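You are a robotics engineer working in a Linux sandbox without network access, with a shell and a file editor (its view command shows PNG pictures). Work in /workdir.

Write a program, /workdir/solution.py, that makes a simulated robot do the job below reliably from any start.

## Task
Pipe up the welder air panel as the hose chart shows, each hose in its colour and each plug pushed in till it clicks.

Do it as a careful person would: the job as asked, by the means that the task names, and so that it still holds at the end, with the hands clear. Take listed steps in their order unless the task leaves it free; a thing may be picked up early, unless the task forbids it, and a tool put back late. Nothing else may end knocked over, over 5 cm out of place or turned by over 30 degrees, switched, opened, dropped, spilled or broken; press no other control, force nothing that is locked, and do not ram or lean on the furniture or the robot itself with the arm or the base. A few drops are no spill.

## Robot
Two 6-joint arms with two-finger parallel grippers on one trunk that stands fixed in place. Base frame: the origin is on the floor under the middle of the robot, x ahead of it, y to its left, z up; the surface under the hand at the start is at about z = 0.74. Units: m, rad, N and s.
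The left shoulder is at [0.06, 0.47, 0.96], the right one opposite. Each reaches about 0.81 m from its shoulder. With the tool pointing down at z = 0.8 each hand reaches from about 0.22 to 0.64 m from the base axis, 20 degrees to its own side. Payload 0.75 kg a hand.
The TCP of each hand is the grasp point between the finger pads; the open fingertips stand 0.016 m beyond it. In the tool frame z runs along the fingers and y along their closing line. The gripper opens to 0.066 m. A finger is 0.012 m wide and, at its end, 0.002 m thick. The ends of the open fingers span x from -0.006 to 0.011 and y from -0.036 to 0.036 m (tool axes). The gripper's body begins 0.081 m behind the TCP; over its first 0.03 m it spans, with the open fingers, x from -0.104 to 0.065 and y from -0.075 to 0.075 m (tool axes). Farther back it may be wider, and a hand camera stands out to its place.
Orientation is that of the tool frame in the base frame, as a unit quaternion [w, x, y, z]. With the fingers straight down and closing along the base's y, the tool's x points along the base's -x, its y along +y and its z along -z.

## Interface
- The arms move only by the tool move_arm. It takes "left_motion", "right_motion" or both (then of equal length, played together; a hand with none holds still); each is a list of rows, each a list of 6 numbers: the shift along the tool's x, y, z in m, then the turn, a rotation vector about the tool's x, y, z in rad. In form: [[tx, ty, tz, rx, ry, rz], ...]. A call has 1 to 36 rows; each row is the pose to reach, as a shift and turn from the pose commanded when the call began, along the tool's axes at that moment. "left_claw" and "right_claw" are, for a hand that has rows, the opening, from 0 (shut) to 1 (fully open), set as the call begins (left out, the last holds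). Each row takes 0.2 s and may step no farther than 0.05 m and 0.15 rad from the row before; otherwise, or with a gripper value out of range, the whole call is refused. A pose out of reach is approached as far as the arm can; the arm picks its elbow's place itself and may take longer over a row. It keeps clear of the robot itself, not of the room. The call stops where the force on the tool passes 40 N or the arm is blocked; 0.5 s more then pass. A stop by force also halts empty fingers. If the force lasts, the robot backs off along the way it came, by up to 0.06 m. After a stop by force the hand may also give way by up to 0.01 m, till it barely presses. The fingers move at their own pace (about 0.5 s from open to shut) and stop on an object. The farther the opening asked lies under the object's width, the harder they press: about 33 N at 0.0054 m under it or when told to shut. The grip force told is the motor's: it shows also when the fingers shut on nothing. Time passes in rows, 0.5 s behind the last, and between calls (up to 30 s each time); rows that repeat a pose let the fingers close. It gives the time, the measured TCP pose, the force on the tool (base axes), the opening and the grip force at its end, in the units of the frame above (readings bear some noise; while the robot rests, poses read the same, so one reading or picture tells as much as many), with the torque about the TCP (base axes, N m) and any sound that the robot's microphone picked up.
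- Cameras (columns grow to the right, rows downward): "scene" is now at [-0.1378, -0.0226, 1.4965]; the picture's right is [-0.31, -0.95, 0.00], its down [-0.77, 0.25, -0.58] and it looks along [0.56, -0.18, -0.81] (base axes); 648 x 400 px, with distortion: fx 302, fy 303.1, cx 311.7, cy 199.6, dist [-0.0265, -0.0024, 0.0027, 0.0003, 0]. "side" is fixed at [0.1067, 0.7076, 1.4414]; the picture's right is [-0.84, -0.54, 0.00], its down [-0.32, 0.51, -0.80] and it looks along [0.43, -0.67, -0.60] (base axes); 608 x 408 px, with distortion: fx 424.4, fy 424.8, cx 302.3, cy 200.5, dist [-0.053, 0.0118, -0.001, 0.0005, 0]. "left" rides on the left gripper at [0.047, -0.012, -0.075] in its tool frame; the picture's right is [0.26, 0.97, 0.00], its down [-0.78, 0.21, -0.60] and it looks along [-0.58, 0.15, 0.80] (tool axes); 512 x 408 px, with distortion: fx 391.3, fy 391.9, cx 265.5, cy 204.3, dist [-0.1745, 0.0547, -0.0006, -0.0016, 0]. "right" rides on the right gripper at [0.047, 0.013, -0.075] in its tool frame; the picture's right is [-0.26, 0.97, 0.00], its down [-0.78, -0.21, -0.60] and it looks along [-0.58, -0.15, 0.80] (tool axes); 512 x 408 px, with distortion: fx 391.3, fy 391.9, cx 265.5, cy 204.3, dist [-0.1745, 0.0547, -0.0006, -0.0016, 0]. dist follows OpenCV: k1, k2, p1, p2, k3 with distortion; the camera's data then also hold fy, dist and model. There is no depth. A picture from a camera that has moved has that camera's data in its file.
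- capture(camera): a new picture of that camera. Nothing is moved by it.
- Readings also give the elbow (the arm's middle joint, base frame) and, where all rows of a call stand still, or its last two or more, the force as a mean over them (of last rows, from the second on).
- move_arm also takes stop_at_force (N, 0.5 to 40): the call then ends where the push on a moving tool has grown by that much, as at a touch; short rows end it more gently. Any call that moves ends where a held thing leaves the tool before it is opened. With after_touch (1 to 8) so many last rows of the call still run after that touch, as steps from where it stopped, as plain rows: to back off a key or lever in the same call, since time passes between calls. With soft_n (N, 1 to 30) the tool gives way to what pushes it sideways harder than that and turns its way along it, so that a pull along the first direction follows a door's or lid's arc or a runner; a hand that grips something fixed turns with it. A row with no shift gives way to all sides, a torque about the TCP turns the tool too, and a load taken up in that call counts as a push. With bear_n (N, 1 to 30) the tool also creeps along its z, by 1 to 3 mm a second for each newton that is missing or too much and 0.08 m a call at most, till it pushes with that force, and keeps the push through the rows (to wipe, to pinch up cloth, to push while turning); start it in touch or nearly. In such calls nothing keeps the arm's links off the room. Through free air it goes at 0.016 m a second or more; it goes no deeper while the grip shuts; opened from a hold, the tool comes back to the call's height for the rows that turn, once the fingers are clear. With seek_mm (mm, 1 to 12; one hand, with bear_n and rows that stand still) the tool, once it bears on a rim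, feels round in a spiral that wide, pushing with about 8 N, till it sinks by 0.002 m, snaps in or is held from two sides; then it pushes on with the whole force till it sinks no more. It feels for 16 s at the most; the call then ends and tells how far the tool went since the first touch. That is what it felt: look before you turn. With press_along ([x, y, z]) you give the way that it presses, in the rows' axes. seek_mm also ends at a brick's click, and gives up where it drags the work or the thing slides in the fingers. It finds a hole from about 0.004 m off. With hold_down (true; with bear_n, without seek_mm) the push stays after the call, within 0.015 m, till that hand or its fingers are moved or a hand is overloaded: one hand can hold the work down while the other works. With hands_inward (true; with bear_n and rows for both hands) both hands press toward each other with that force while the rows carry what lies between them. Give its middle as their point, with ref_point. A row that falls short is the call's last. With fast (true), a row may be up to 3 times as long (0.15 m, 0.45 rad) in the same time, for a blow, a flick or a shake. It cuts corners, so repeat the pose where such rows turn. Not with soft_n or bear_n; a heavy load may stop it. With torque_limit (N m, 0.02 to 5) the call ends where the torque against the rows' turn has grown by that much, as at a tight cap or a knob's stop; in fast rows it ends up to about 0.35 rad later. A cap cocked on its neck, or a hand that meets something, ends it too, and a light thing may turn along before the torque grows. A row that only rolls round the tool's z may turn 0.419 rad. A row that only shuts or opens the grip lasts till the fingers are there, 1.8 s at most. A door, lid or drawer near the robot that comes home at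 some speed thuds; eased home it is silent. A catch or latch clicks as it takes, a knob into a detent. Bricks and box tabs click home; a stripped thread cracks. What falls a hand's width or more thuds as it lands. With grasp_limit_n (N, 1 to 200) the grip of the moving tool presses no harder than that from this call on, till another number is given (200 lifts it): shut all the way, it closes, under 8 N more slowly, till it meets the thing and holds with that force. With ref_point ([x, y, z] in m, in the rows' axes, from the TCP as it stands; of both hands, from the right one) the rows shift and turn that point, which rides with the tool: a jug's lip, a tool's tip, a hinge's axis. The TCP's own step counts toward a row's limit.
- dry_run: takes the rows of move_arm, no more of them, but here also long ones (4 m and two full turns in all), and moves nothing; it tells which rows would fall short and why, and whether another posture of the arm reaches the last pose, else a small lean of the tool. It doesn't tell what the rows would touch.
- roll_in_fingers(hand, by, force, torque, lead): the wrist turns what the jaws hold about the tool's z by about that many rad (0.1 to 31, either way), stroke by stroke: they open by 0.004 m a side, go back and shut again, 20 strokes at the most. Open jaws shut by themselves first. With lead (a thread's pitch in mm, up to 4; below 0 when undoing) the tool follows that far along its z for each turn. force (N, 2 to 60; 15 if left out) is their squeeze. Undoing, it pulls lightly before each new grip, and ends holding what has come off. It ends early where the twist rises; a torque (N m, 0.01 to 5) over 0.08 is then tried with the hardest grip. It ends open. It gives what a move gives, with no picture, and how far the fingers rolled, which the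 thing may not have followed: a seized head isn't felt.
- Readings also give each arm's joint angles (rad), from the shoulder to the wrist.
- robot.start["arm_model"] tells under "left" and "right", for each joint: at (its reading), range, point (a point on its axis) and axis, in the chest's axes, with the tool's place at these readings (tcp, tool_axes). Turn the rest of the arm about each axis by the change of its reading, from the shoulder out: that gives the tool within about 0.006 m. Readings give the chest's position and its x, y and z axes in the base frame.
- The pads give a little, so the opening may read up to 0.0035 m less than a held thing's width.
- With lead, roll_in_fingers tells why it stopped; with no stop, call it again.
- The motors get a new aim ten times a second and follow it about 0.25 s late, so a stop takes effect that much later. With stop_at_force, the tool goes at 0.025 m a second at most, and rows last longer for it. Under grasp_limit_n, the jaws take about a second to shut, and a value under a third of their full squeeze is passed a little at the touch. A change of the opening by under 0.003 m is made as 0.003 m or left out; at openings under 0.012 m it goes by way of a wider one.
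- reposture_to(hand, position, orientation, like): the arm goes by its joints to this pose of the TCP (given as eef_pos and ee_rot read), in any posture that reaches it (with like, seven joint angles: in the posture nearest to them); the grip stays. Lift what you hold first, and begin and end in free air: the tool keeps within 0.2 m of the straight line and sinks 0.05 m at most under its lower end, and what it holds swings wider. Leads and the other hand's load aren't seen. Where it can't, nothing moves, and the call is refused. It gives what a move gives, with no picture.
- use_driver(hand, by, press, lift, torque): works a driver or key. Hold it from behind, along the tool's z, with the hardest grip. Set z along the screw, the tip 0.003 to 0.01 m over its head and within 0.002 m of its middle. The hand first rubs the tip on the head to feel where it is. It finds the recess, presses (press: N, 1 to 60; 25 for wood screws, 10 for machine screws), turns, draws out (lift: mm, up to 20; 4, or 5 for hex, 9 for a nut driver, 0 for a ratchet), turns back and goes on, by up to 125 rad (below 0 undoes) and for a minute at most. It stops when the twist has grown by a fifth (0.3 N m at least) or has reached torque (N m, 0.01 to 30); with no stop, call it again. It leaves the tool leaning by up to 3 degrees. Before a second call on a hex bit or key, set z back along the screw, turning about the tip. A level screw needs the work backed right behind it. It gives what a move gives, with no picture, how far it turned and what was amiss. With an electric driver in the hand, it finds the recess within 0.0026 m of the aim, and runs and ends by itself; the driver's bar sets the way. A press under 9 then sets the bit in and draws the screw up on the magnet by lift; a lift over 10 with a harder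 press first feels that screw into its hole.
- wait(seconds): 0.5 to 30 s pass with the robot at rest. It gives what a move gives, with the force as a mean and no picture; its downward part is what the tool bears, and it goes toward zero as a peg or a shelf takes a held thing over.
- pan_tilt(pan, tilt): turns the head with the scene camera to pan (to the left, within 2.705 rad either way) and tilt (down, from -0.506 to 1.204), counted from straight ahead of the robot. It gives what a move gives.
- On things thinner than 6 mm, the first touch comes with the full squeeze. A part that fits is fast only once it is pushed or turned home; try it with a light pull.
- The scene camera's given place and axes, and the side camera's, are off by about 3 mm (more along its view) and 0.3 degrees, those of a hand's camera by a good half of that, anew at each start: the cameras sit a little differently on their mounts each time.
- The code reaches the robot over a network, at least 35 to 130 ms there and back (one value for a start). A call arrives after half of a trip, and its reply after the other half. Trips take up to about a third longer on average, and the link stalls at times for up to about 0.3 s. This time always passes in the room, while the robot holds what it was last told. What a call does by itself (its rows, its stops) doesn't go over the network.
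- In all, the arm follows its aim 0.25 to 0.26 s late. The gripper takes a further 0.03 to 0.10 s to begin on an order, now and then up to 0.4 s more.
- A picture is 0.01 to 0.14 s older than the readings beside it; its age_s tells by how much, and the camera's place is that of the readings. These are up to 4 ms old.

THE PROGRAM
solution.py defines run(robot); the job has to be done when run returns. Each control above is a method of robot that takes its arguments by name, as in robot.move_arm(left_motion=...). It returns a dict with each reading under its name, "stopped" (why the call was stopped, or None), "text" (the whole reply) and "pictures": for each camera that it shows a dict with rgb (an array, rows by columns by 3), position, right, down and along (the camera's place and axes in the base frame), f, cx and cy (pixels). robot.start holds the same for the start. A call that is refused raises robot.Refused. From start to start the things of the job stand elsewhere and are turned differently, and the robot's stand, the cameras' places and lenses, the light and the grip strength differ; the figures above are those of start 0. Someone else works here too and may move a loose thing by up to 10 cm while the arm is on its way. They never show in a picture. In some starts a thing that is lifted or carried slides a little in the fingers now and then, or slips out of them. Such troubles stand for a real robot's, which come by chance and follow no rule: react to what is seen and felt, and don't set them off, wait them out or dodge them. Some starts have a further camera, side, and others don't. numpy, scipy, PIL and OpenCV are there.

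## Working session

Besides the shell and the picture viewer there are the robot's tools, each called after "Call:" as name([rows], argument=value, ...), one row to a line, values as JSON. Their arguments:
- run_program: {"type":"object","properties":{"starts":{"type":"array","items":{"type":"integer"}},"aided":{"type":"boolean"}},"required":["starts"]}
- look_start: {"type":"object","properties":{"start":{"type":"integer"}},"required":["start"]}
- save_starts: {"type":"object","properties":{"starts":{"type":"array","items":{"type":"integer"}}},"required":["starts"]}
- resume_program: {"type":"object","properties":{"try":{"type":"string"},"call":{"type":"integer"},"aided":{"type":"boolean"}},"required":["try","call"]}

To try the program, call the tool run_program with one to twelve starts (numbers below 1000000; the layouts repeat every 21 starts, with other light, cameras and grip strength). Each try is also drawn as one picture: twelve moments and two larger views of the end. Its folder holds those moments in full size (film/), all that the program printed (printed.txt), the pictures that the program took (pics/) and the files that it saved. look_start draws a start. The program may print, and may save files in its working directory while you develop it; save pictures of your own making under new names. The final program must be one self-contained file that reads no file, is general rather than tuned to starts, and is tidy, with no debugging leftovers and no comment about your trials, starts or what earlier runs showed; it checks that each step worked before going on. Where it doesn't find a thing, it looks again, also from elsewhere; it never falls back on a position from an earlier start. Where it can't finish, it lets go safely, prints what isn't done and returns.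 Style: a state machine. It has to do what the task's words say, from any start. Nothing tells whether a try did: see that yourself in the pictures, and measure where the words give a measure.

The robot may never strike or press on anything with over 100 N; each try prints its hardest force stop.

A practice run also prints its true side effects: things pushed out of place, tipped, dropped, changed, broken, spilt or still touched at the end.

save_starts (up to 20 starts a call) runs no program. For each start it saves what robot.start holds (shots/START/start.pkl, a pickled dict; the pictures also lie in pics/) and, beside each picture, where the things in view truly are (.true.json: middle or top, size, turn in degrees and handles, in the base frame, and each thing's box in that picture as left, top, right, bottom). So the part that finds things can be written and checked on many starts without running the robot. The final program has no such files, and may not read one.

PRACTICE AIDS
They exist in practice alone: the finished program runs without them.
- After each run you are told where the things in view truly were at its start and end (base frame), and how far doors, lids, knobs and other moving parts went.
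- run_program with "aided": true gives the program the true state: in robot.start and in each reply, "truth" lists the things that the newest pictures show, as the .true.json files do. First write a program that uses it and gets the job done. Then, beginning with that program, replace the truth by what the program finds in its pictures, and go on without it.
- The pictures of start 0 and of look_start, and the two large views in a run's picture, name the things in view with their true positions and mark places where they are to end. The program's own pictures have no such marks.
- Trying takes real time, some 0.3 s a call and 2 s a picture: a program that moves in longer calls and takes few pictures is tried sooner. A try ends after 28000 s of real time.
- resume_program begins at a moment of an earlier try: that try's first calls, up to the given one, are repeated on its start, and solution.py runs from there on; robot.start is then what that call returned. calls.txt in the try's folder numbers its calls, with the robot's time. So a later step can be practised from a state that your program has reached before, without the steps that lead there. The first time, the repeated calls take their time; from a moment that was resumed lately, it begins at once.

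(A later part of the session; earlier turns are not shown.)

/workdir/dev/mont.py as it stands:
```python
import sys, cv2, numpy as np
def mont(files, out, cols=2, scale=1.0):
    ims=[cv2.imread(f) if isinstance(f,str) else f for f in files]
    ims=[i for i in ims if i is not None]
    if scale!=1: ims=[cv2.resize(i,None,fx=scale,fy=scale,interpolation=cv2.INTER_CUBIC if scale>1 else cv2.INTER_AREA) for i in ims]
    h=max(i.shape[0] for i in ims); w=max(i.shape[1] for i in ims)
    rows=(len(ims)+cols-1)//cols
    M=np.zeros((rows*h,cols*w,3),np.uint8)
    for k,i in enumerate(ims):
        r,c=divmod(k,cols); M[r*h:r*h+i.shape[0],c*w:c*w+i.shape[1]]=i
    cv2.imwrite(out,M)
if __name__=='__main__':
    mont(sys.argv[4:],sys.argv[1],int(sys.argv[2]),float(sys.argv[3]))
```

View /workdir/dev/m1.png

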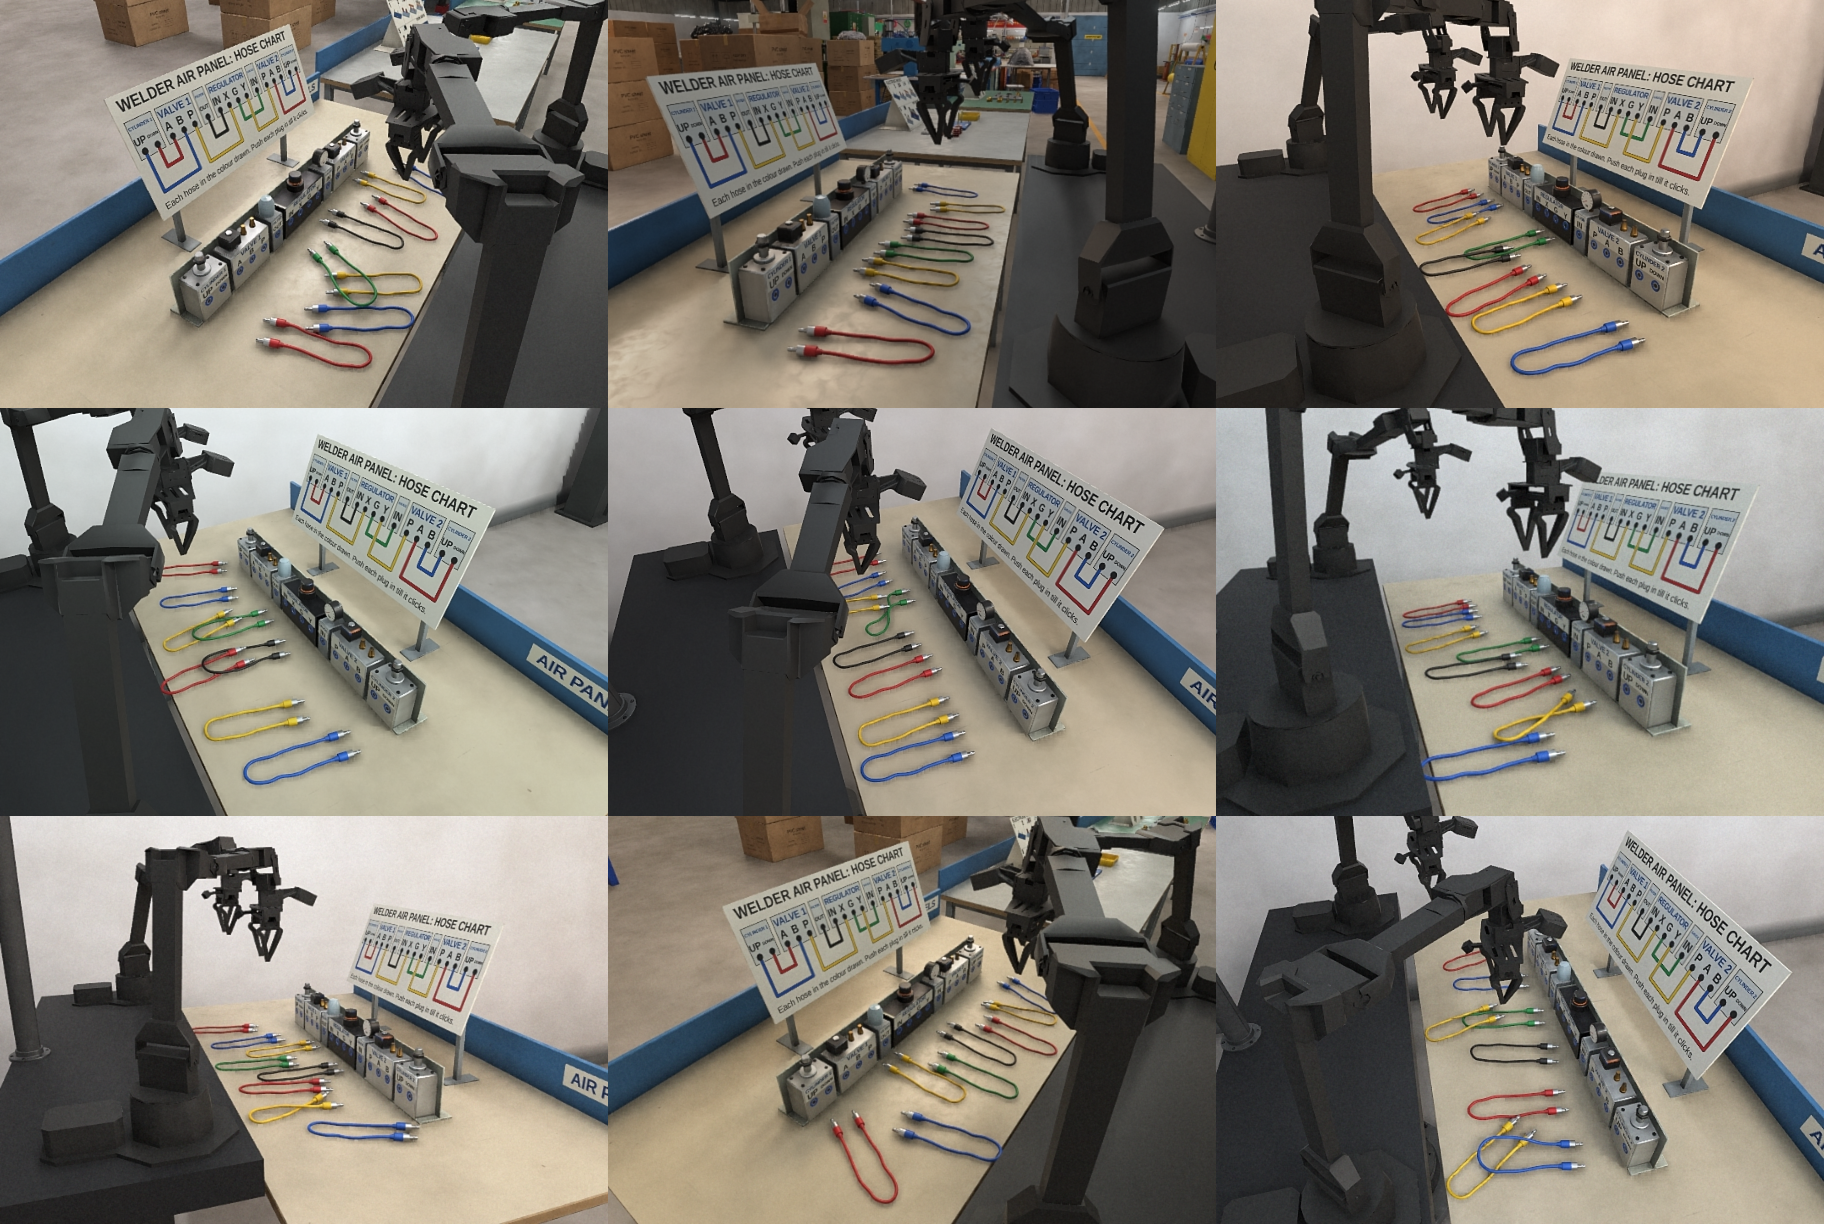

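View /workdir/dev/m2.png

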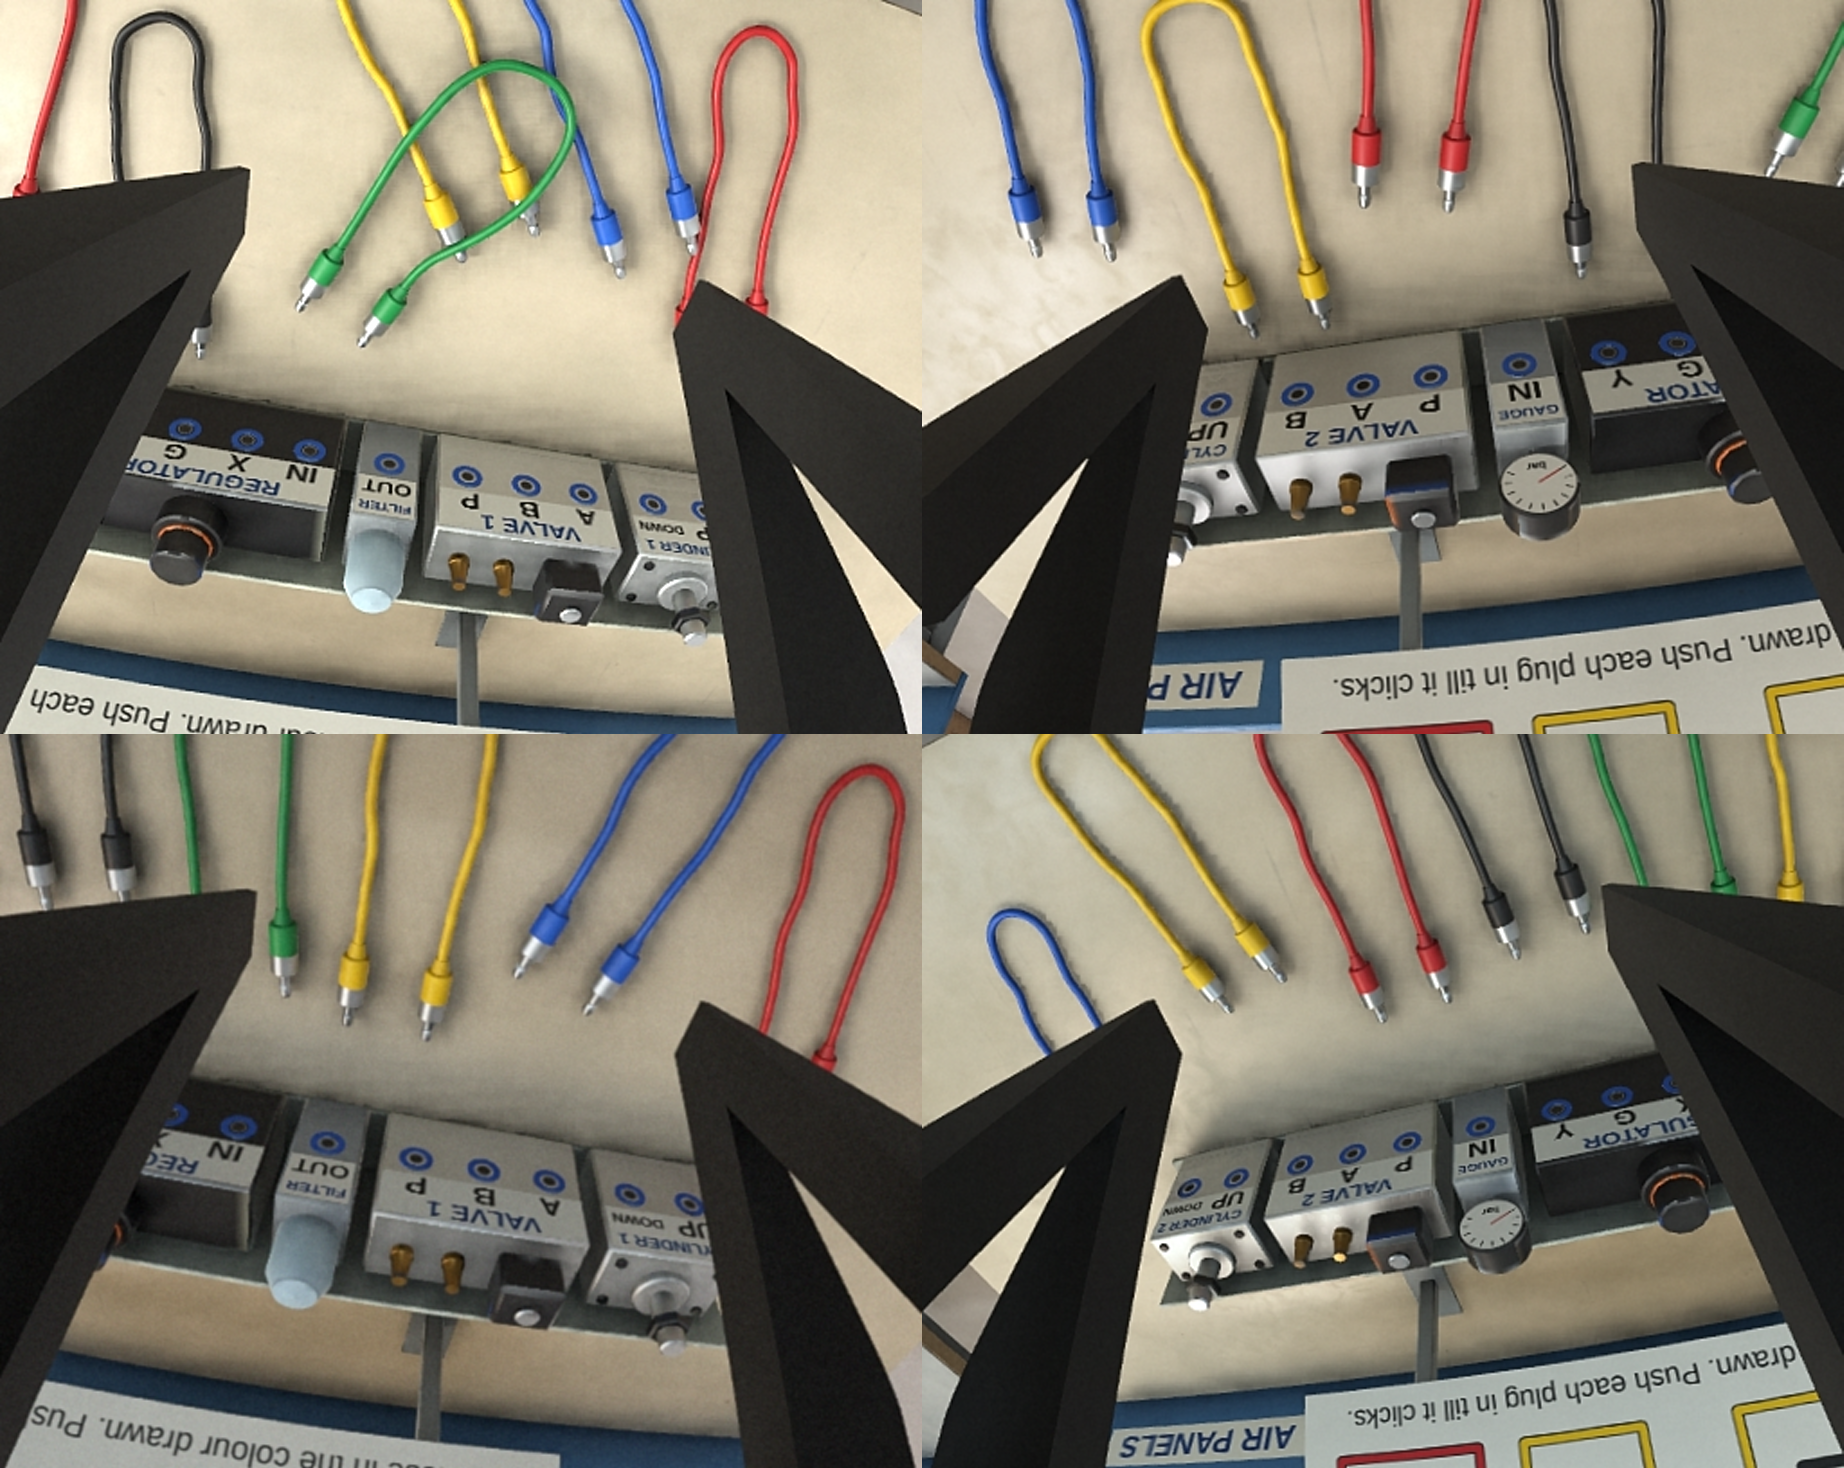

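```bash
cd /workdir; python3 -c "import torch" ; python3 -c "import sklearn"; python3 -c "import numba"; which gcc g++ cc; python3 --version; pip list 2>/dev/null | head -30
cat > solution.py <<'E'
import numpy as np, time, pickle
from scipy.spatial.transform import Rotation as Rot
def Rq(q): return Rot.from_quat([q[1],q[2],q[3],q[0]]).as_matrix()
def tool(yaw,tilt):
    return Rot.from_euler('z',yaw).as_matrix()@Rot.from_euler('y',-tilt).as_matrix()@np.diag([-1.,1,-1])
def run(robot):
    s=robot.start
    print(type(s), s.keys())
    cmd={h:(np.array(s[h+'_eef_pos']),Rq(s[h+'_ee_rot'])) for h in ('left','right')}
    def go(h,p,R,step=0.03,**kw):
        p0,R0=cmd[h]
        d=R0.T@(np.array(p)-p0); w=Rot.from_matrix(R0.T@R).as_rotvec()
        n=int(max(1,np.ceil(np.linalg.norm(d)/step),np.ceil(np.linalg.norm(w)/0.12)))
        rows=[list(map(float,np.r_[d,w]*(i+1)/n)) for i in range(n)]
        t=time.time()
        r=robot.move_arm(**{h+'_motion':rows},**kw)
        cmd[h]=(np.array(p,float),R)
        e=np.array(r[h+'_eef_pos'])-p
        er=Rot.from_matrix(Rq(r[h+'_ee_rot'])@R.T).as_rotvec()
        print(h,np.round(p,4),'err mm',np.round(e*1000,1),'deg',np.round(np.degrees(er),1),'F',r[h+'_ft_force'],'clock',r['clock'],'real %.1f'%(time.time()-t),r['stopped'],type(r['pictures']),list(r['pictures'].keys()))
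        return r
    r=go('left',[0.33,0.30,0.95],tool(0,0))
    print(r['text']); print({k:v for k,v in r.items() if k not in('pictures','text','truth')})
    r=go('right',[0.33,-0.30,0.95],tool(0,0))
    r=robot.pan_tilt(pan=0.0,tilt=0.75); print(r['text'], r['pictures'].keys())
    t=time.time(); r=robot.capture(camera='scene'); print(r['text'],time.time()-t)
    r=go('right',[0.42,-0.1,0.86],tool(0,0.4),right_claw=0.25)
    r=robot.capture(camera='right')
    for i in range(6): r=go('right',[0.42,-0.1+0.001*(i+1),0.86],tool(0,0.4))
    for i in range(6): r=go('right',[0.42,-0.094,0.86+0.001*(i+1)],tool(0,0.4))
    r=go('right',[0.47,-0.1,0.81],tool(0,0.4),right_claw=0.5)
    r=robot.capture(camera='right')
    r=robot.dry_run(right_motion=[[0,0.4,0,0,0,0]]); print(r['text'])
E
```

```text
Python 3.13.15
Traceback (most recent call last):
  File "<string>", line 1, in <module>
    import torch
ModuleNotFoundError: No module named 'torch'
Traceback (most recent call last):
  File "<string>", line 1, in <module>
    import sklearn
ModuleNotFoundError: No module named 'sklearn'
Traceback (most recent call last):
  File "<string>", line 1, in <module>
    import numba
ModuleNotFoundError: No module named 'numba'
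which: no gcc in (/usr/local/sbin:/usr/local/bin:/usr/sbin:/usr/bin:/sbin:/bin)
which: no g++ in (/usr/local/sbin:/usr/local/bin:/usr/sbin:/usr/bin:/sbin:/bin)
which: no cc in (/usr/local/sbin:/usr/local/bin:/usr/sbin:/usr/bin:/sbin:/bin)
```

Call:
run_program(starts=[0], aided=true)

```text
start 0: the program ran to its end; ended at 20 s after 21 calls; force stops 0; side effects: none; picture: runs/002_start0/film.png
truly, at the start (base frame, m): blue air hose middle [0.273, 0.181, 0.744]; blue hose plug middle [0.351, 0.263, 0.748], turned -56.0 degrees; blue hose plug middle [0.378, 0.223, 0.748], turned -56.0 degrees; red air hose middle [0.315, 0.291, 0.744]; red hose plug middle [0.413, 0.341, 0.748], turned -70.0 degrees; red hose plug middle [0.43, 0.296, 0.748], turned -70.0 degrees; yellow air hose middle [0.285, 0.08, 0.744]; yellow hose plug middle [0.363, 0.162, 0.748], turned -56.0 degrees; yellow hose plug middle [0.39, 0.123, 0.748], turned -56.0 degrees; black air hose middle [0.383, -0.053, 0.744]; black hose plug middle [0.493, -0.024, 0.748], turned -87.0 degrees; black hose plug middle [0.495, -0.072, 0.748], turned -87.0 degrees; green air hose middle [0.356, 0.123, 0.753]; green hose plug middle [0.462, 0.094, 0.748], turned -113.0 degrees; green hose plug middle [0.443, 0.051, 0.748], turned -113.0 degrees; yellow air hose middle [0.395, -0.258, 0.744]
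truly, at the end (base frame, m): blue air hose middle [0.273, 0.181, 0.744]; blue hose plug middle [0.351, 0.263, 0.748], turned -56.0 degrees; blue hose plug middle [0.378, 0.223, 0.748], turned -56.0 degrees; red air hose middle [0.315, 0.291, 0.744]; red hose plug middle [0.413, 0.341, 0.748], turned -70.0 degrees; red hose plug middle [0.43, 0.296, 0.748], turned -70.0 degrees; yellow air hose middle [0.285, 0.08, 0.744]; yellow hose plug middle [0.363, 0.162, 0.748], turned -56.0 degrees; yellow hose plug middle [0.39, 0.123, 0.748], turned -56.0 degrees; black air hose middle [0.383, -0.053, 0.744]; black hose plug middle [0.493, -0.024, 0.748], turned -87.0 degrees; black hose plug middle [0.495, -0.072, 0.748], turned -87.0 degrees; green air hose middle [0.356, 0.123, 0.753]; green hose plug middle [0.462, 0.094, 0.748], turned -113.0 degrees; green hose plug middle [0.443, 0.051, 0.748], turned -113.0 degrees; yellow air hose middle [0.395, -0.258, 0.744]
3, 1.0, -0.002]
right_ft_force: [6.5, 4.8, 0.7]
right_wrist_torque: [-0.09, 0.17, -0.05]
right_finger_gap: 0.066
right_gripper_force: 0.1
right_joint angles: [0.567, -0.042, 0.0, 2.011, 0.005, 1.187, 0.569]
right_elbow: [0.1001, -0.4448, 1.2621]
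chest position: [-0.0, 0.0, 0.9602]
chest axes: [[1.0, 0.0, 0.0], [0.0, 1.0, 0.0], [0.0, 0.0, 1.0]]
head pan, tilt: [0.0, 0.752] dict_keys([])
taken 2.3774540424346924
right [ 0.42 -0.1   0.86] err mm [-0.7 -4.3  4.3] deg [-0.1  0.2 -0.2] F [-6.9, -8.4, 0.4] clock 7.9 real 3.7 None <class 'dict'> []
right [ 0.42  -0.099  0.86 ] err mm [ 0.2 -4.2  3.4] deg [-0.2 -0.  -0.2] F [-7.3, -9.6, 1.0] clock 8.9 real 1.5 None <class 'dict'> []
right [ 0.42  -0.098  0.86 ] err mm [ 0.5 -3.   3.5] deg [-0.1 -0.  -0.1] F [-7.4, -10.3, -0.5] clock 9.7 real 1.4 None <class 'dict'> []
right [ 0.42  -0.097  0.86 ] err mm [ 0.3 -2.2  3.8] deg [ 0.  -0.2 -0.1] F [-7.5, -9.2, -1.2] clock 10.6 real 1.7 None <class 'dict'> []
right [ 0.42  -0.096  0.86 ] err mm [-0.5 -1.7  2.9] deg [ 0.  -0.  -0.1] F [-6.5, -10.1, 0.4] clock 11.4 real 1.5 None <class 'dict'> []
right [ 0.42  -0.095  0.86 ] err mm [ 0.4 -1.8  3.2] deg [ 0.  -0.2 -0.2] F [-6.7, -10.3, 0.8] clock 12.2 real 2.2 None <class 'dict'> []
right [ 0.42  -0.094  0.86 ] err mm [ 0.8 -1.6  3.1] deg [ 0.  -0.2 -0.2] F [-7.7, -10.5, 0.8] clock 13.0 real 1.4 None <class 'dict'> []
right [ 0.42  -0.094  0.861] err mm [ 0.9 -1.3  2.2] deg [ 0.  -0.2 -0.2] F [-6.6, -9.7, 1.5] clock 13.9 real 1.4 None <class 'dict'> []
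right [ 0.42  -0.094  0.862] err mm [ 0.9 -1.3  1.3] deg [ 0.  -0.2 -0.2] F [-4.7, -7.7, 0.7] clock 14.7 real 1.3 None <class 'dict'> []
right [ 0.42  -0.094  0.863] err mm [ 0.7 -1.4  0.8] deg [-0.2 -0.  -0.3] F [-6.7, -10.0, -0.6] clock 15.5 real 1.3 None <class 'dict'> []
right [ 0.42  -0.094  0.864] err mm [ 0.6 -1.2  0. ] deg [-0.2 -0.  -0.3] F [-6.0, -7.2, -0.1] clock 16.4 real 1.3 None <class 'dict'> []
right [ 0.42  -0.094  0.865] err mm [ 0.5 -1.1 -0.9] deg [-0.2 -0.  -0.3] F [-3.4, -6.3, -0.7] clock 17.2 real 1.4 None <class 'dict'> []
right [ 0.42  -0.094  0.866] err mm [ 0.2 -1.2 -2. ] deg [-0.4  0.1 -0.3] F [-5.6, -7.0, -0.6] clock 18.0 real 2.0 None <class 'dict'> []
right [ 0.47 -0.1   0.81] err mm [-3.2 -2.4  3.3] deg [-0.3  0.1 -0.4] F [-8.8, -8.5, 2.2] clock 19.2 real 2.1 None <class 'dict'> []
right hand would fall short: row 1 (row 1: joint 2 at its end (1 is at the shoulder); short by 0.266 m and 0.0 rad; no clear posture reaches the last pose from here)
```

```bash
cd /workdir; ls -R runs | head -50; head -60 runs/002_start0/printed.txt | cut -c1-600; cat runs/002_start0/calls.txt | cut -c1-200 | head
```

```text
runs:
002_start0

runs/002_start0:
calls.txt
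film
film.png
pics
printed.txt
solution.py

runs/002_start0/film:
00_0s.png
01_0s.png
02_6s.png
03_6s.png
04_6s.png
05_6s.png
06_11s.png
07_11s.png
08_17s.png
09_17s.png
10_20s.png
11_20s.png

runs/002_start0/pics:
000_left.json
000_left.png
000_right.json
000_right.png
000_scene.json
000_scene.png
000_side.json
000_side.png
005_scene.json
005_scene.png
007_right.json
007_right.png
023_right.json
023_right.png
<class 'dict'> dict_keys(['stopped', 'text', 'clock', 'left_eef_pos', 'left_ee_rot', 'left_ft_force', 'left_wrist_torque', 'left_finger_gap', 'left_gripper_force', 'left_joint angles', 'left_elbow', 'right_eef_pos', 'right_ee_rot', 'right_ft_force', 'right_wrist_torque', 'right_finger_gap', 'right_gripper_force', 'right_joint angles', 'right_elbow', 'chest position', 'chest axes', 'head pan, tilt', 'truth', 'pictures', 'arm_model'])
left [0.33 0.3  0.95] err mm [-0.1 -1.2 -3.3] deg [ 0.3  1.  -0.1] F [10.0, -6.1, 0.7] clock 2.4 real 3.5 None <class 'dict'> []
clock: 2.4
left_eef_pos: [0.3299, 0.2988, 0.9467]
left_ee_rot: [-0.009, 0.001, 1.0, 0.003]
left_ft_force: [10.0, -6.1, 0.7]
left_wrist_torque: [0.21, 0.2, -0.01]
left_finger_gap: 0.066
left_gripper_force: 0.1
left_joint angles: [0.56, -0.042, 0.0, 2.009, 0.007, 1.194, 0.555]
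left_elbow: [0.1, 0.445, 1.2619]
right_eef_pos: [0.3182, -0.1546, 1.0371]
right_ee_rot: [-0.005, -0.001, 1.0, -0.003]
right_ft_force: [0.4, 0.0, -0.7]
right_wrist_torque: [0.07, -0.08, -0.01]
right_finger_gap: 0.066
right_gripper_force: 0.0
right_joint angles: [0.883, 0.173, 0.0, 1.426, 0.003, 1.555, 0.881]
right_elbow: [0.1302, -0.3848, 1.2451]
left joints allow a turn about the tool's z of: [3.491, -2.443]
chest position: [-0.0, 0.0, 0.9602]
chest axes: [[1.0, 0.0, 0.0], [0.0, 1.0, 0.0], [0.0, 0.0, 1.0]]
head pan, tilt: [-0.316, 0.948]
{'stopped': None, 'clock': 2.4, 'left_eef_pos': [0.3299, 0.2988, 0.9467], 'left_ee_rot': [-0.009, 0.001, 1.0, 0.003], 'left_ft_force': [10.0, -6.1, 0.7], 'left_wrist_torque': [0.21, 0.2, -0.01], 'left_finger_gap': 0.066, 'left_gripper_force': 0.1, 'left_joint angles': [0.56, -0.042, 0.0, 2.009, 0.007, 1.194, 0.555], 'left_elbow': [0.1, 0.445, 1.2619], 'right_eef_pos': [0.3182, -0.1546, 1.0371], 'right_ee_rot': [-0.005, -0.001, 1.0, -0.003], 'right_ft_force': [0.4, 0.0, -0.7], 'right_wrist_torque': [0.07, -0.08, -0.01], 'right_finger_gap': 0.066, 'right_gripper_force': 0.0, 'right_joint angles'
right [ 0.33 -0.3   0.95] err mm [-0.1  4.5 -3.4] deg [-0.2  0.8 -0.2] F [8.5, 5.6, 0.5] clock 4.2 real 2.7 None <class 'dict'> []
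clock: 5.5
left_eef_pos: [0.3296, 0.3001, 0.9459]
left_ee_rot: [-0.01, 0.0, 1.0, 0.001]
left_ft_force: [8.3, -6.1, 1.1]
left_wrist_torque: [0.18, 0.2, -0.03]
left_finger_gap: 0.066
left_gripper_force: 0.1
left_joint angles: [0.557, -0.045, 0.0, 2.016, 0.01, 1.19, 0.553]
left_elbow: [0.099, 0.446, 1.262]
right_eef_pos: [0.3298, -0.2968, 0.9459]
right_ee_rot: [-0.007, 0.003, 1.0, -0.002]
right_ft_force: [6.5, 4.8, 0.7]
right_wrist_torque: [-0.09, 0.17, -0.05]
right_finger_gap: 0.066
right_gripper_force: 0.1
right_joint angles: [0.567, -0.042, 0.0, 2.011, 0.005, 1.187, 0.569]
right_elbow: [0.1001, -0.4448, 1.2621]
chest position: [-0.0, 0.0, 0.9602]
chest axes: [[1.0, 0.0, 0.0], [0.0, 1.0, 0.0], [0.0, 0.0, 1.0]]
head pan, tilt: [0.0, 0.752] dict_keys([])
taken 2.3774540424346924
right [ 0.42 -0.1   0.86] err mm [-0.7 -4.3  4.3] deg [-0.1  0.2 -0.2] F [-6.9, -8.4, 0.4] clock 7.9 real 3.7 None <class 'dict'> []
right [ 0.42  -0.099  0.86 ] err mm [ 0.2 -4.2  3.4] deg [-0.2 -0.  -0.2] F [-7.3, -9.6, 1.0] clock 8.9 real 1.5 None <class 'dict'> []
right [ 0.42  -0.098  0.86 ] err mm [ 0.5 -3.   3.5] deg [-0.1 -0.  -0.1] F [-7.4, -10.3, -0.5] clock 9.7 real 1.4 None <class 'dict'> []
right [ 0.42  -0.097  0.86 ] err mm [ 0.3 -2.2  3.8] deg [ 0.  -0.2 -0.1] F [-7.5, -9.2, -1.2] clock 10.6 real 1.7 None <class 'dict'> []
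right [ 0.42  -0.096  0.86 ] err mm [-0.5 -1.7  2.9] deg [ 0.  -0.  -0.1] F [-6.5, -10.1, 0.4] clock 11.4 real 1.5 None <class 'dict'> []
right [ 0.42  -0.095  0.86 ] err mm [ 0.4 -1.8  3.2] deg [ 0.  -0.2 -0.2] F [-6.7, -10.3, 0.8] clock 12.2 real 2.2 None <class 'dict'> []
right [ 0.42  -0.094  0.86 ] err mm [ 0.8 -1.6  3.1] deg [ 0.  -0.2 -0.2] F [-7.7, -10.5, 0.8] clock 13.0 real 1.4 None <class 'dict'> []
right [ 0.42  -0.094  0.861] err mm [ 0.9 -1.3  2.2] deg [ 0.  -0.2 -0.2] F [-6.6, -9.7, 1.5] clock 13.9 real 1.4 None <class 'dict'> []
right [ 0.42  -0.094  0.862] err mm [ 0.9 -1.3  1.3] deg [ 0.  -0.2 -0.2] F [-4.7, -7.7, 0.7] clock 14.7 real 1.3 None <class 'dict'> []
right [ 0.42  -0.094  0.863] err mm [ 0.7 -1.4  0.8] deg [-0.2 -0.  -0.3] F [-6.7, -10.0, -0.6] clock 15.5 real 1.3 None <class 'dict'> []
right [ 0.42  -0.094  0.864] err mm [ 0.6 -1.2  0. ] deg [-0.2 -0.  -0.3] F [-6.0, -7.2, -0.1] clock 16.4 real 1.3 None <class 'dict'> []
right [ 0.42  -0.094  0.865] err mm [ 0.5 -1.1 -0.9] deg [-0.2 -0.  -0.3] F [-3.4, -6.3, -0.7] clock 17.2 real 1.4 None <class 'dict'> []
right [ 0.42  -0.094  0.866] err mm [ 0.2 -1.2 -2. ] deg [-0.4  0.1 -0.3] F [-5.6, -7.0, -0.6] clock 18.0 real 2.0 None <class 'dict'> []
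right [ 0.47 -0.1   0.81] err mm [-3.2 -2.4  3.3] deg [-0.3  0.1 -0.4] F [-8.8, -8.5, 2.2] clock 19.2 real 2.1 None <class 'dict'> []
1 2.4 s move_arm
2 4.2 s move_arm
3 5.5 s pan_tilt
4 5.7 s capture
5 7.9 s move_arm
6 8.1 s capture
7 8.9 s move_arm
8 9.7 s move_arm
9 10.6 s move_arm
10 11.4 s move_arm
```

View /workdir/runs/002_start0/film.png

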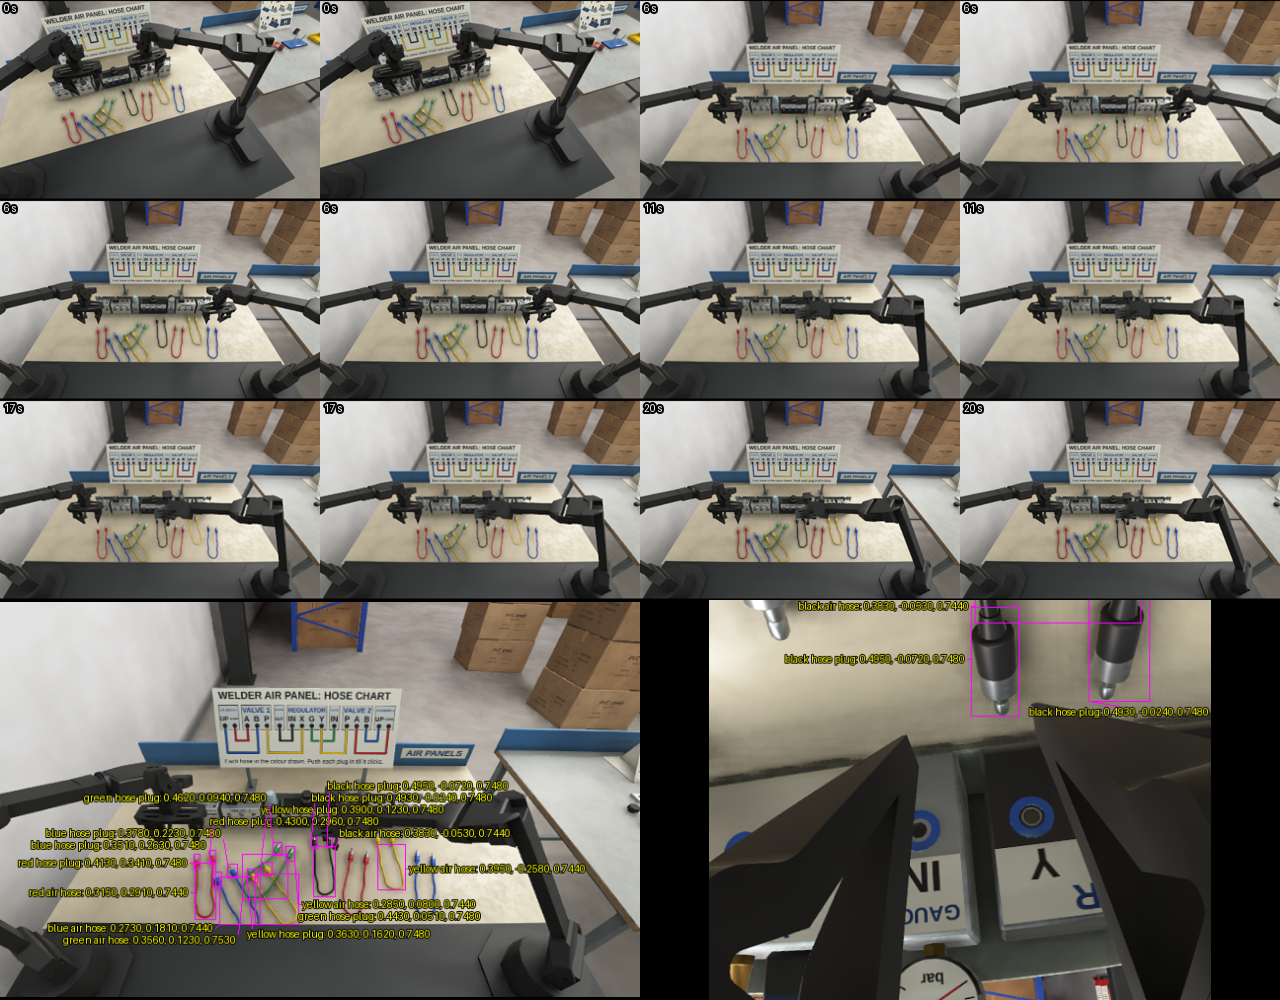

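```bash
cd /workdir; python3 - <<'E'
import sys; sys.path.insert(0,'dev')
from mont import mont
import cv2
d='runs/002_start0/pics/'
a=cv2.imread(d+'005_scene.png')[70:330,120:520]
a=cv2.resize(a,None,fx=4,fy=4,interpolation=cv2.INTER_CUBIC)
cv2.imwrite('dev/m1.png',a)
mont([cv2.rotate(cv2.imread(d+f),cv2.ROTATE_180) for f in ('007_right.png','023_right.png')],'dev/m2.png',2,1.7)
E
```

```text
(no output)
```

View /workdir/dev/m1.png

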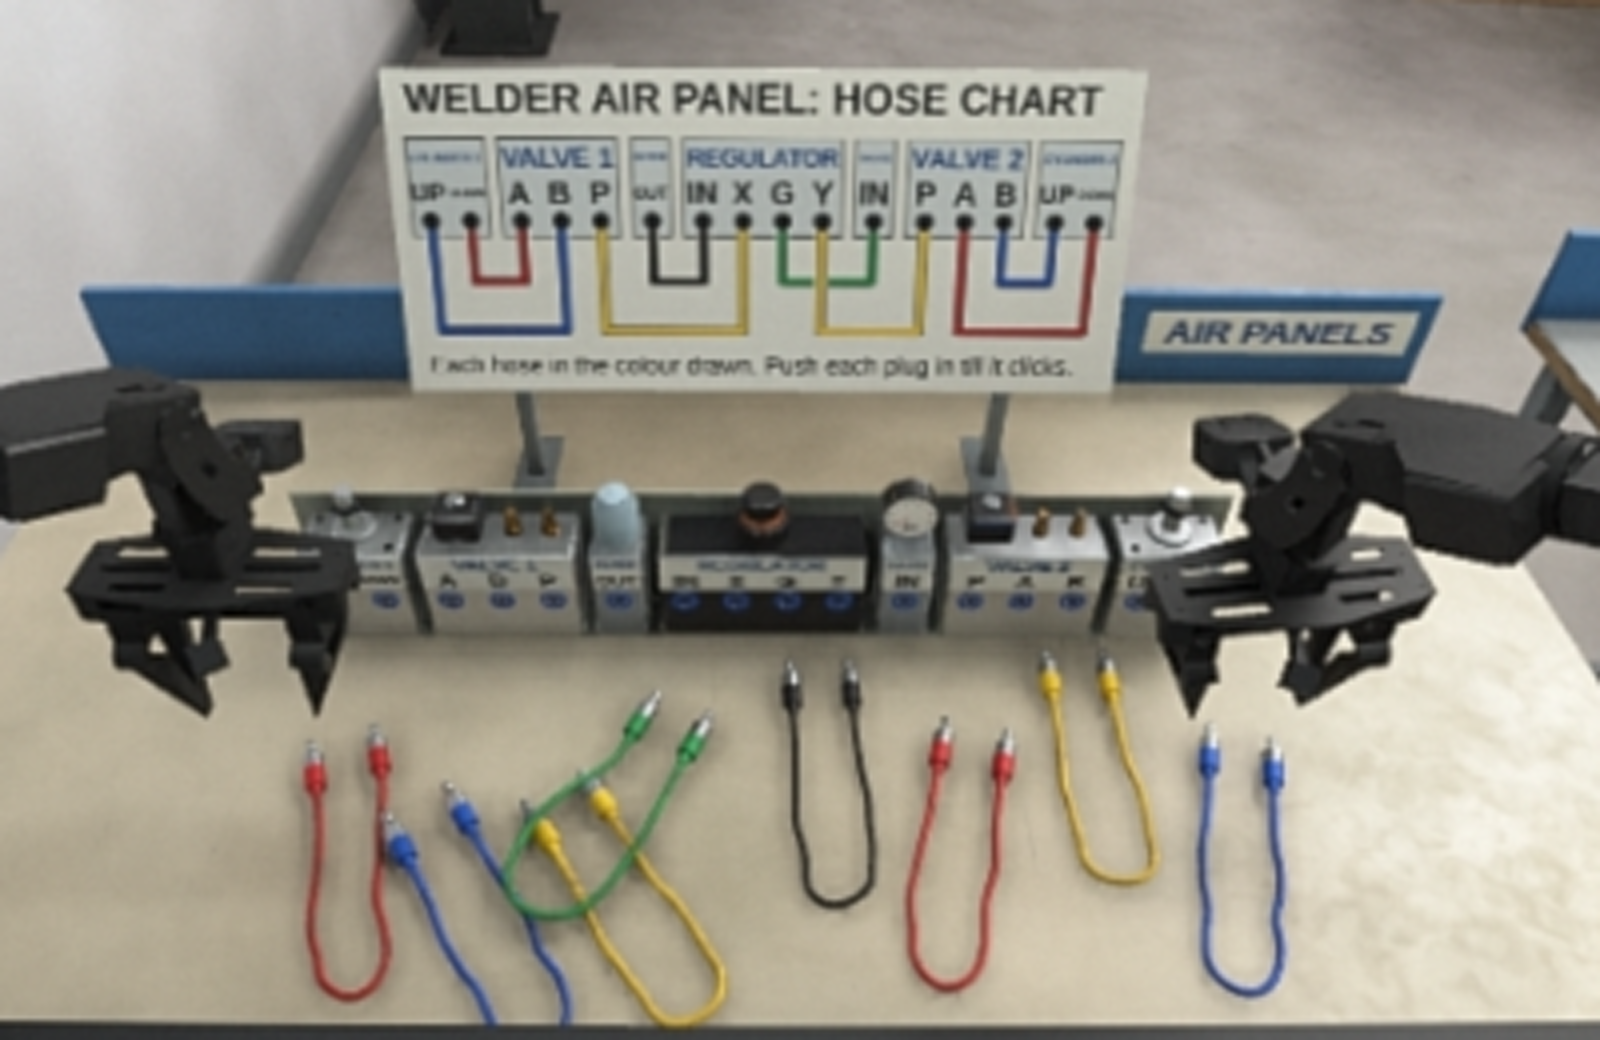

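View /workdir/dev/m2.png

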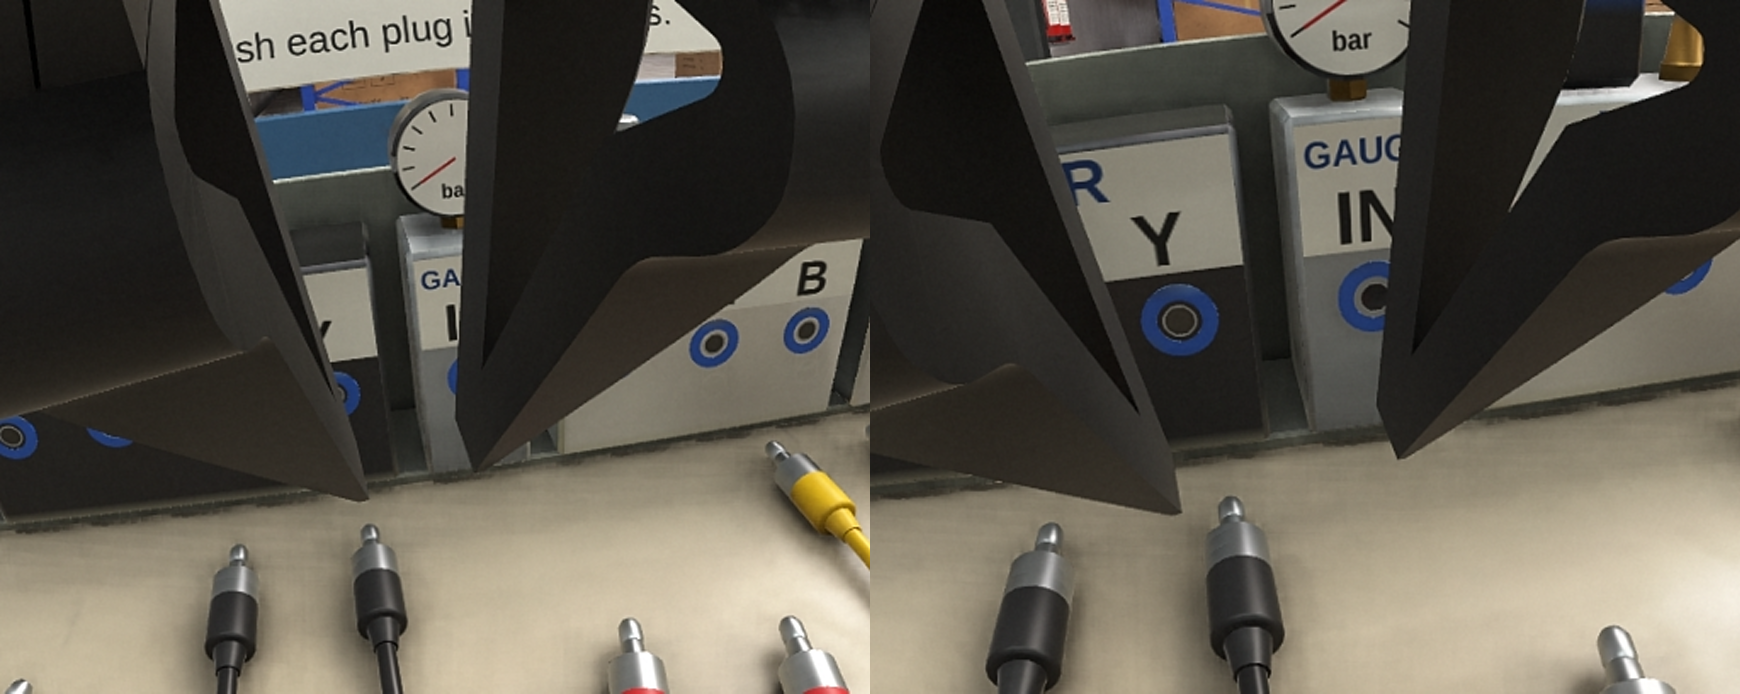

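```bash
cd /workdir; cat > dev/geo.py <<'E'
import numpy as np, cv2, json, pickle
from scipy.spatial.transform import Rotation as Rot
class Cam:
    def __init__(s,d,rgb=None):
        s.p=np.array(d['position'],float); R=np.array([d['right'],d['down'],d['along']],float).T
        u,_,vt=np.linalg.svd(R); s.R=u@vt
        s.K=np.array([[d['f'],0,d['cx']],[0,d['fy'],d['cy']],[0,0,1.]]); s.dist=np.array(d['dist'],float)
        s.rgb=rgb if rgb is not None else d.get('rgb')
    def proj(s,P):
        P=np.asarray(P,float); Q=(P.reshape(-1,3)-s.p)@s.R
        return cv2.projectPoints(Q,np.zeros(3),np.zeros(3),s.K,s.dist)[0].reshape(P.shape[:-1]+(2,))
    def ray(s,uv):
        uv=np.asarray(uv,float)
        n=cv2.undistortPointsIter(uv.reshape(-1,1,2),s.K,s.dist,None,None,(3,30,1e-9)).reshape(-1,2)
        d=np.c_[n,np.ones(len(n))]@s.R.T
        return (d/np.linalg.norm(d,axis=1)[:,None]).reshape(uv.shape[:-1]+(3,))
    def onz(s,uv,z):
        d=s.ray(uv); return s.p+d*((z-s.p[2])/d[...,2:3])
def load(base):
    return Cam(json.load(open(base+'.json')),cv2.imread(base+'.png')[...,::-1].copy())
def rings(rgb):
    f=rgb.astype(np.float32)
    b=(f[...,2]-0.5*(f[...,0]+f[...,1]))/(f.sum(2)/3+20)
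    m=(b>0.35).astype(np.uint8)
    cs,h=cv2.findContours(m,cv2.RETR_CCOMP,cv2.CHAIN_APPROX_NONE)
    out=[]
    for i,c in enumerate(cs):
        if h[0][i][3]<0 and h[0][i][2]>=0 and len(c)>12:
            e=cv2.fitEllipse(c); a=cv2.contourArea(c)
            if abs(a/(np.pi*e[1][0]*e[1][1]/4)-1)<0.06:
                mm=np.zeros_like(m); cv2.drawContours(mm,[c],0,1,-1); M=cv2.moments(mm)
                out.append((M['m10']/M['m00'],M['m01']/M['m00'],max(e[1])+1,min(e[1])+1))
    return np.array(out)
E
python3 - <<'E'
import sys; sys.path.insert(0,'dev')
from geo import *
np.set_printoptions(precision=4,suppress=True,linewidth=150)
for s in range(20):
    errs=[]
    for c in ('scene','side','left','right'):
        cam=load(f'shots/{s}/pics/000_{c}'); T=json.load(open(f'shots/{s}/pics/000_{c}.true.json'))['things']
        e=[]
        for t in T:
            if 'plug' in t['name'] and 'box' in t:
                b=t['box']; e.append(np.array([(b[0]+b[2])/2,(b[1]+b[3])/2])-cam.proj(t['centre']))
        errs.append(np.round(np.degrees(np.mean(e,0)/cam.K[0,0]),1) if e else None)
    P=np.array([t['centre'] for t in T if 'plug' in t['name']])
    print(s,errs,len(P),P[:,0].min(),P[:,0].max(),P[:,2].min(),P[:,2].max())
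E
```

```text
0 [array([-0.1, -0.1]), array([-0., -0.]), array([-0.8,  1.5]), array([-2.5, -2. ])] 10 0.351 0.495 0.748 0.748
1 [array([0.1, 0.1]), array([0.1, 0. ]), array([1.1, 0.2]), array([ 3.4, -3.2])] 10 0.413 0.47 0.748 0.748
2 [array([0.1, 0.1]), array([-0.2, -0. ]), array([-1.2, -2.3]), array([-0.9, -1.3])] 10 0.401 0.512 0.748 0.748
3 [array([ 0. , -0.1]), array([0.1, 0.2]), array([ 2.9, -3. ]), array([-2.1, -0.9])] 10 0.41 0.496 0.748 0.748
4 [array([0.2, 0. ]), array([-0. ,  0.1]), array([ 1.4, -0.2]), array([ 1.3, -2.2])] 10 0.392 0.473 0.748 0.748
5 [array([-0.2,  0.1]), array([-0. , -0.1]), array([-1.3, -4.1]), array([-0.2,  2.3])] 10 0.388 0.509 0.748 0.748
6 [array([-0. , -0.3]), array([-0.1,  0.1]), array([3.2, 0.4]), array([ 0.4, -2.8])] 10 0.381 0.508 0.748 0.748
7 [array([ 0.1, -0. ]), array([-0. , -0.1]), array([-1.8, -1. ]), array([-1. , -2.1])] 10 0.373 0.512 0.748 0.748
8 [array([0.1, 0.6]), array([ 0.2, -0.1]), array([-0.7, -3.1]), array([ 2.5, -0.3])] 10 0.382 0.497 0.748 0.749
9 [array([ 0.3, -0.1]), array([0.2, 0.1]), array([-0. ,  1.4]), array([-1.5,  1.3])] 10 0.372 0.471 0.748 0.75
10 [array([0.2, 0.1]), array([-0.1,  0.2]), array([-1.5,  1.1]), array([1.6, 1.2])] 10 0.369 0.503 0.748 0.749
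11 [array([-0.1, -0.1]), array([0.2, 0.1]), array([ 0.1, -1. ]), array([-4.4,  1.2])] 10 0.378 0.503 0.748 0.748
12 [array([-0.2,  0.2]), array([ 0.2, -0.1]), array([-0.5,  1.8]), array([ 0.8, -1.3])] 10 0.359 0.498 0.748 0.748
13 [array([-0.1,  0.3]), array([-0.1,  0.2]), array([ 0.1, -1.4]), array([-0.7,  1. ])] 10 0.394 0.507 0.748 0.748
14 [array([-0.2,  0.6]), array([ 0., -0.]), array([ 3.7, -0.2]), array([-0.5, -0.1])] 10 0.389 0.494 0.748 0.748
15 [array([0.1, 0. ]), array([0.2, 0. ]), array([-3.2, -1.8]), array([ 2.3, -1.7])] 10 0.44 0.499 0.748 0.75
16 [array([-0.2, -0.2]), array([-0.1,  0.3]), array([ 0.4, -1.9]), array([-0.6,  4.8])] 10 0.36 0.445 0.748 0.75
17 [array([0. , 0.3]), array([0. , 0.1]), array([1. , 1.1]), array([ 0.2, -2.8])] 10 0.382 0.509 0.748 0.748
18 [array([0.3, 0.1]), array([-0.3, -0. ]), array([-1.5, -0.5]), array([ 0.6, -1.3])] 10 0.388 0.502 0.748 0.748
19 [array([ 0.3, -0.3]), array([0., 0.]), array([-1.5, -5. ]), array([ 2.4, -0.4])] 10 0.39 0.493 0.748 0.748
```

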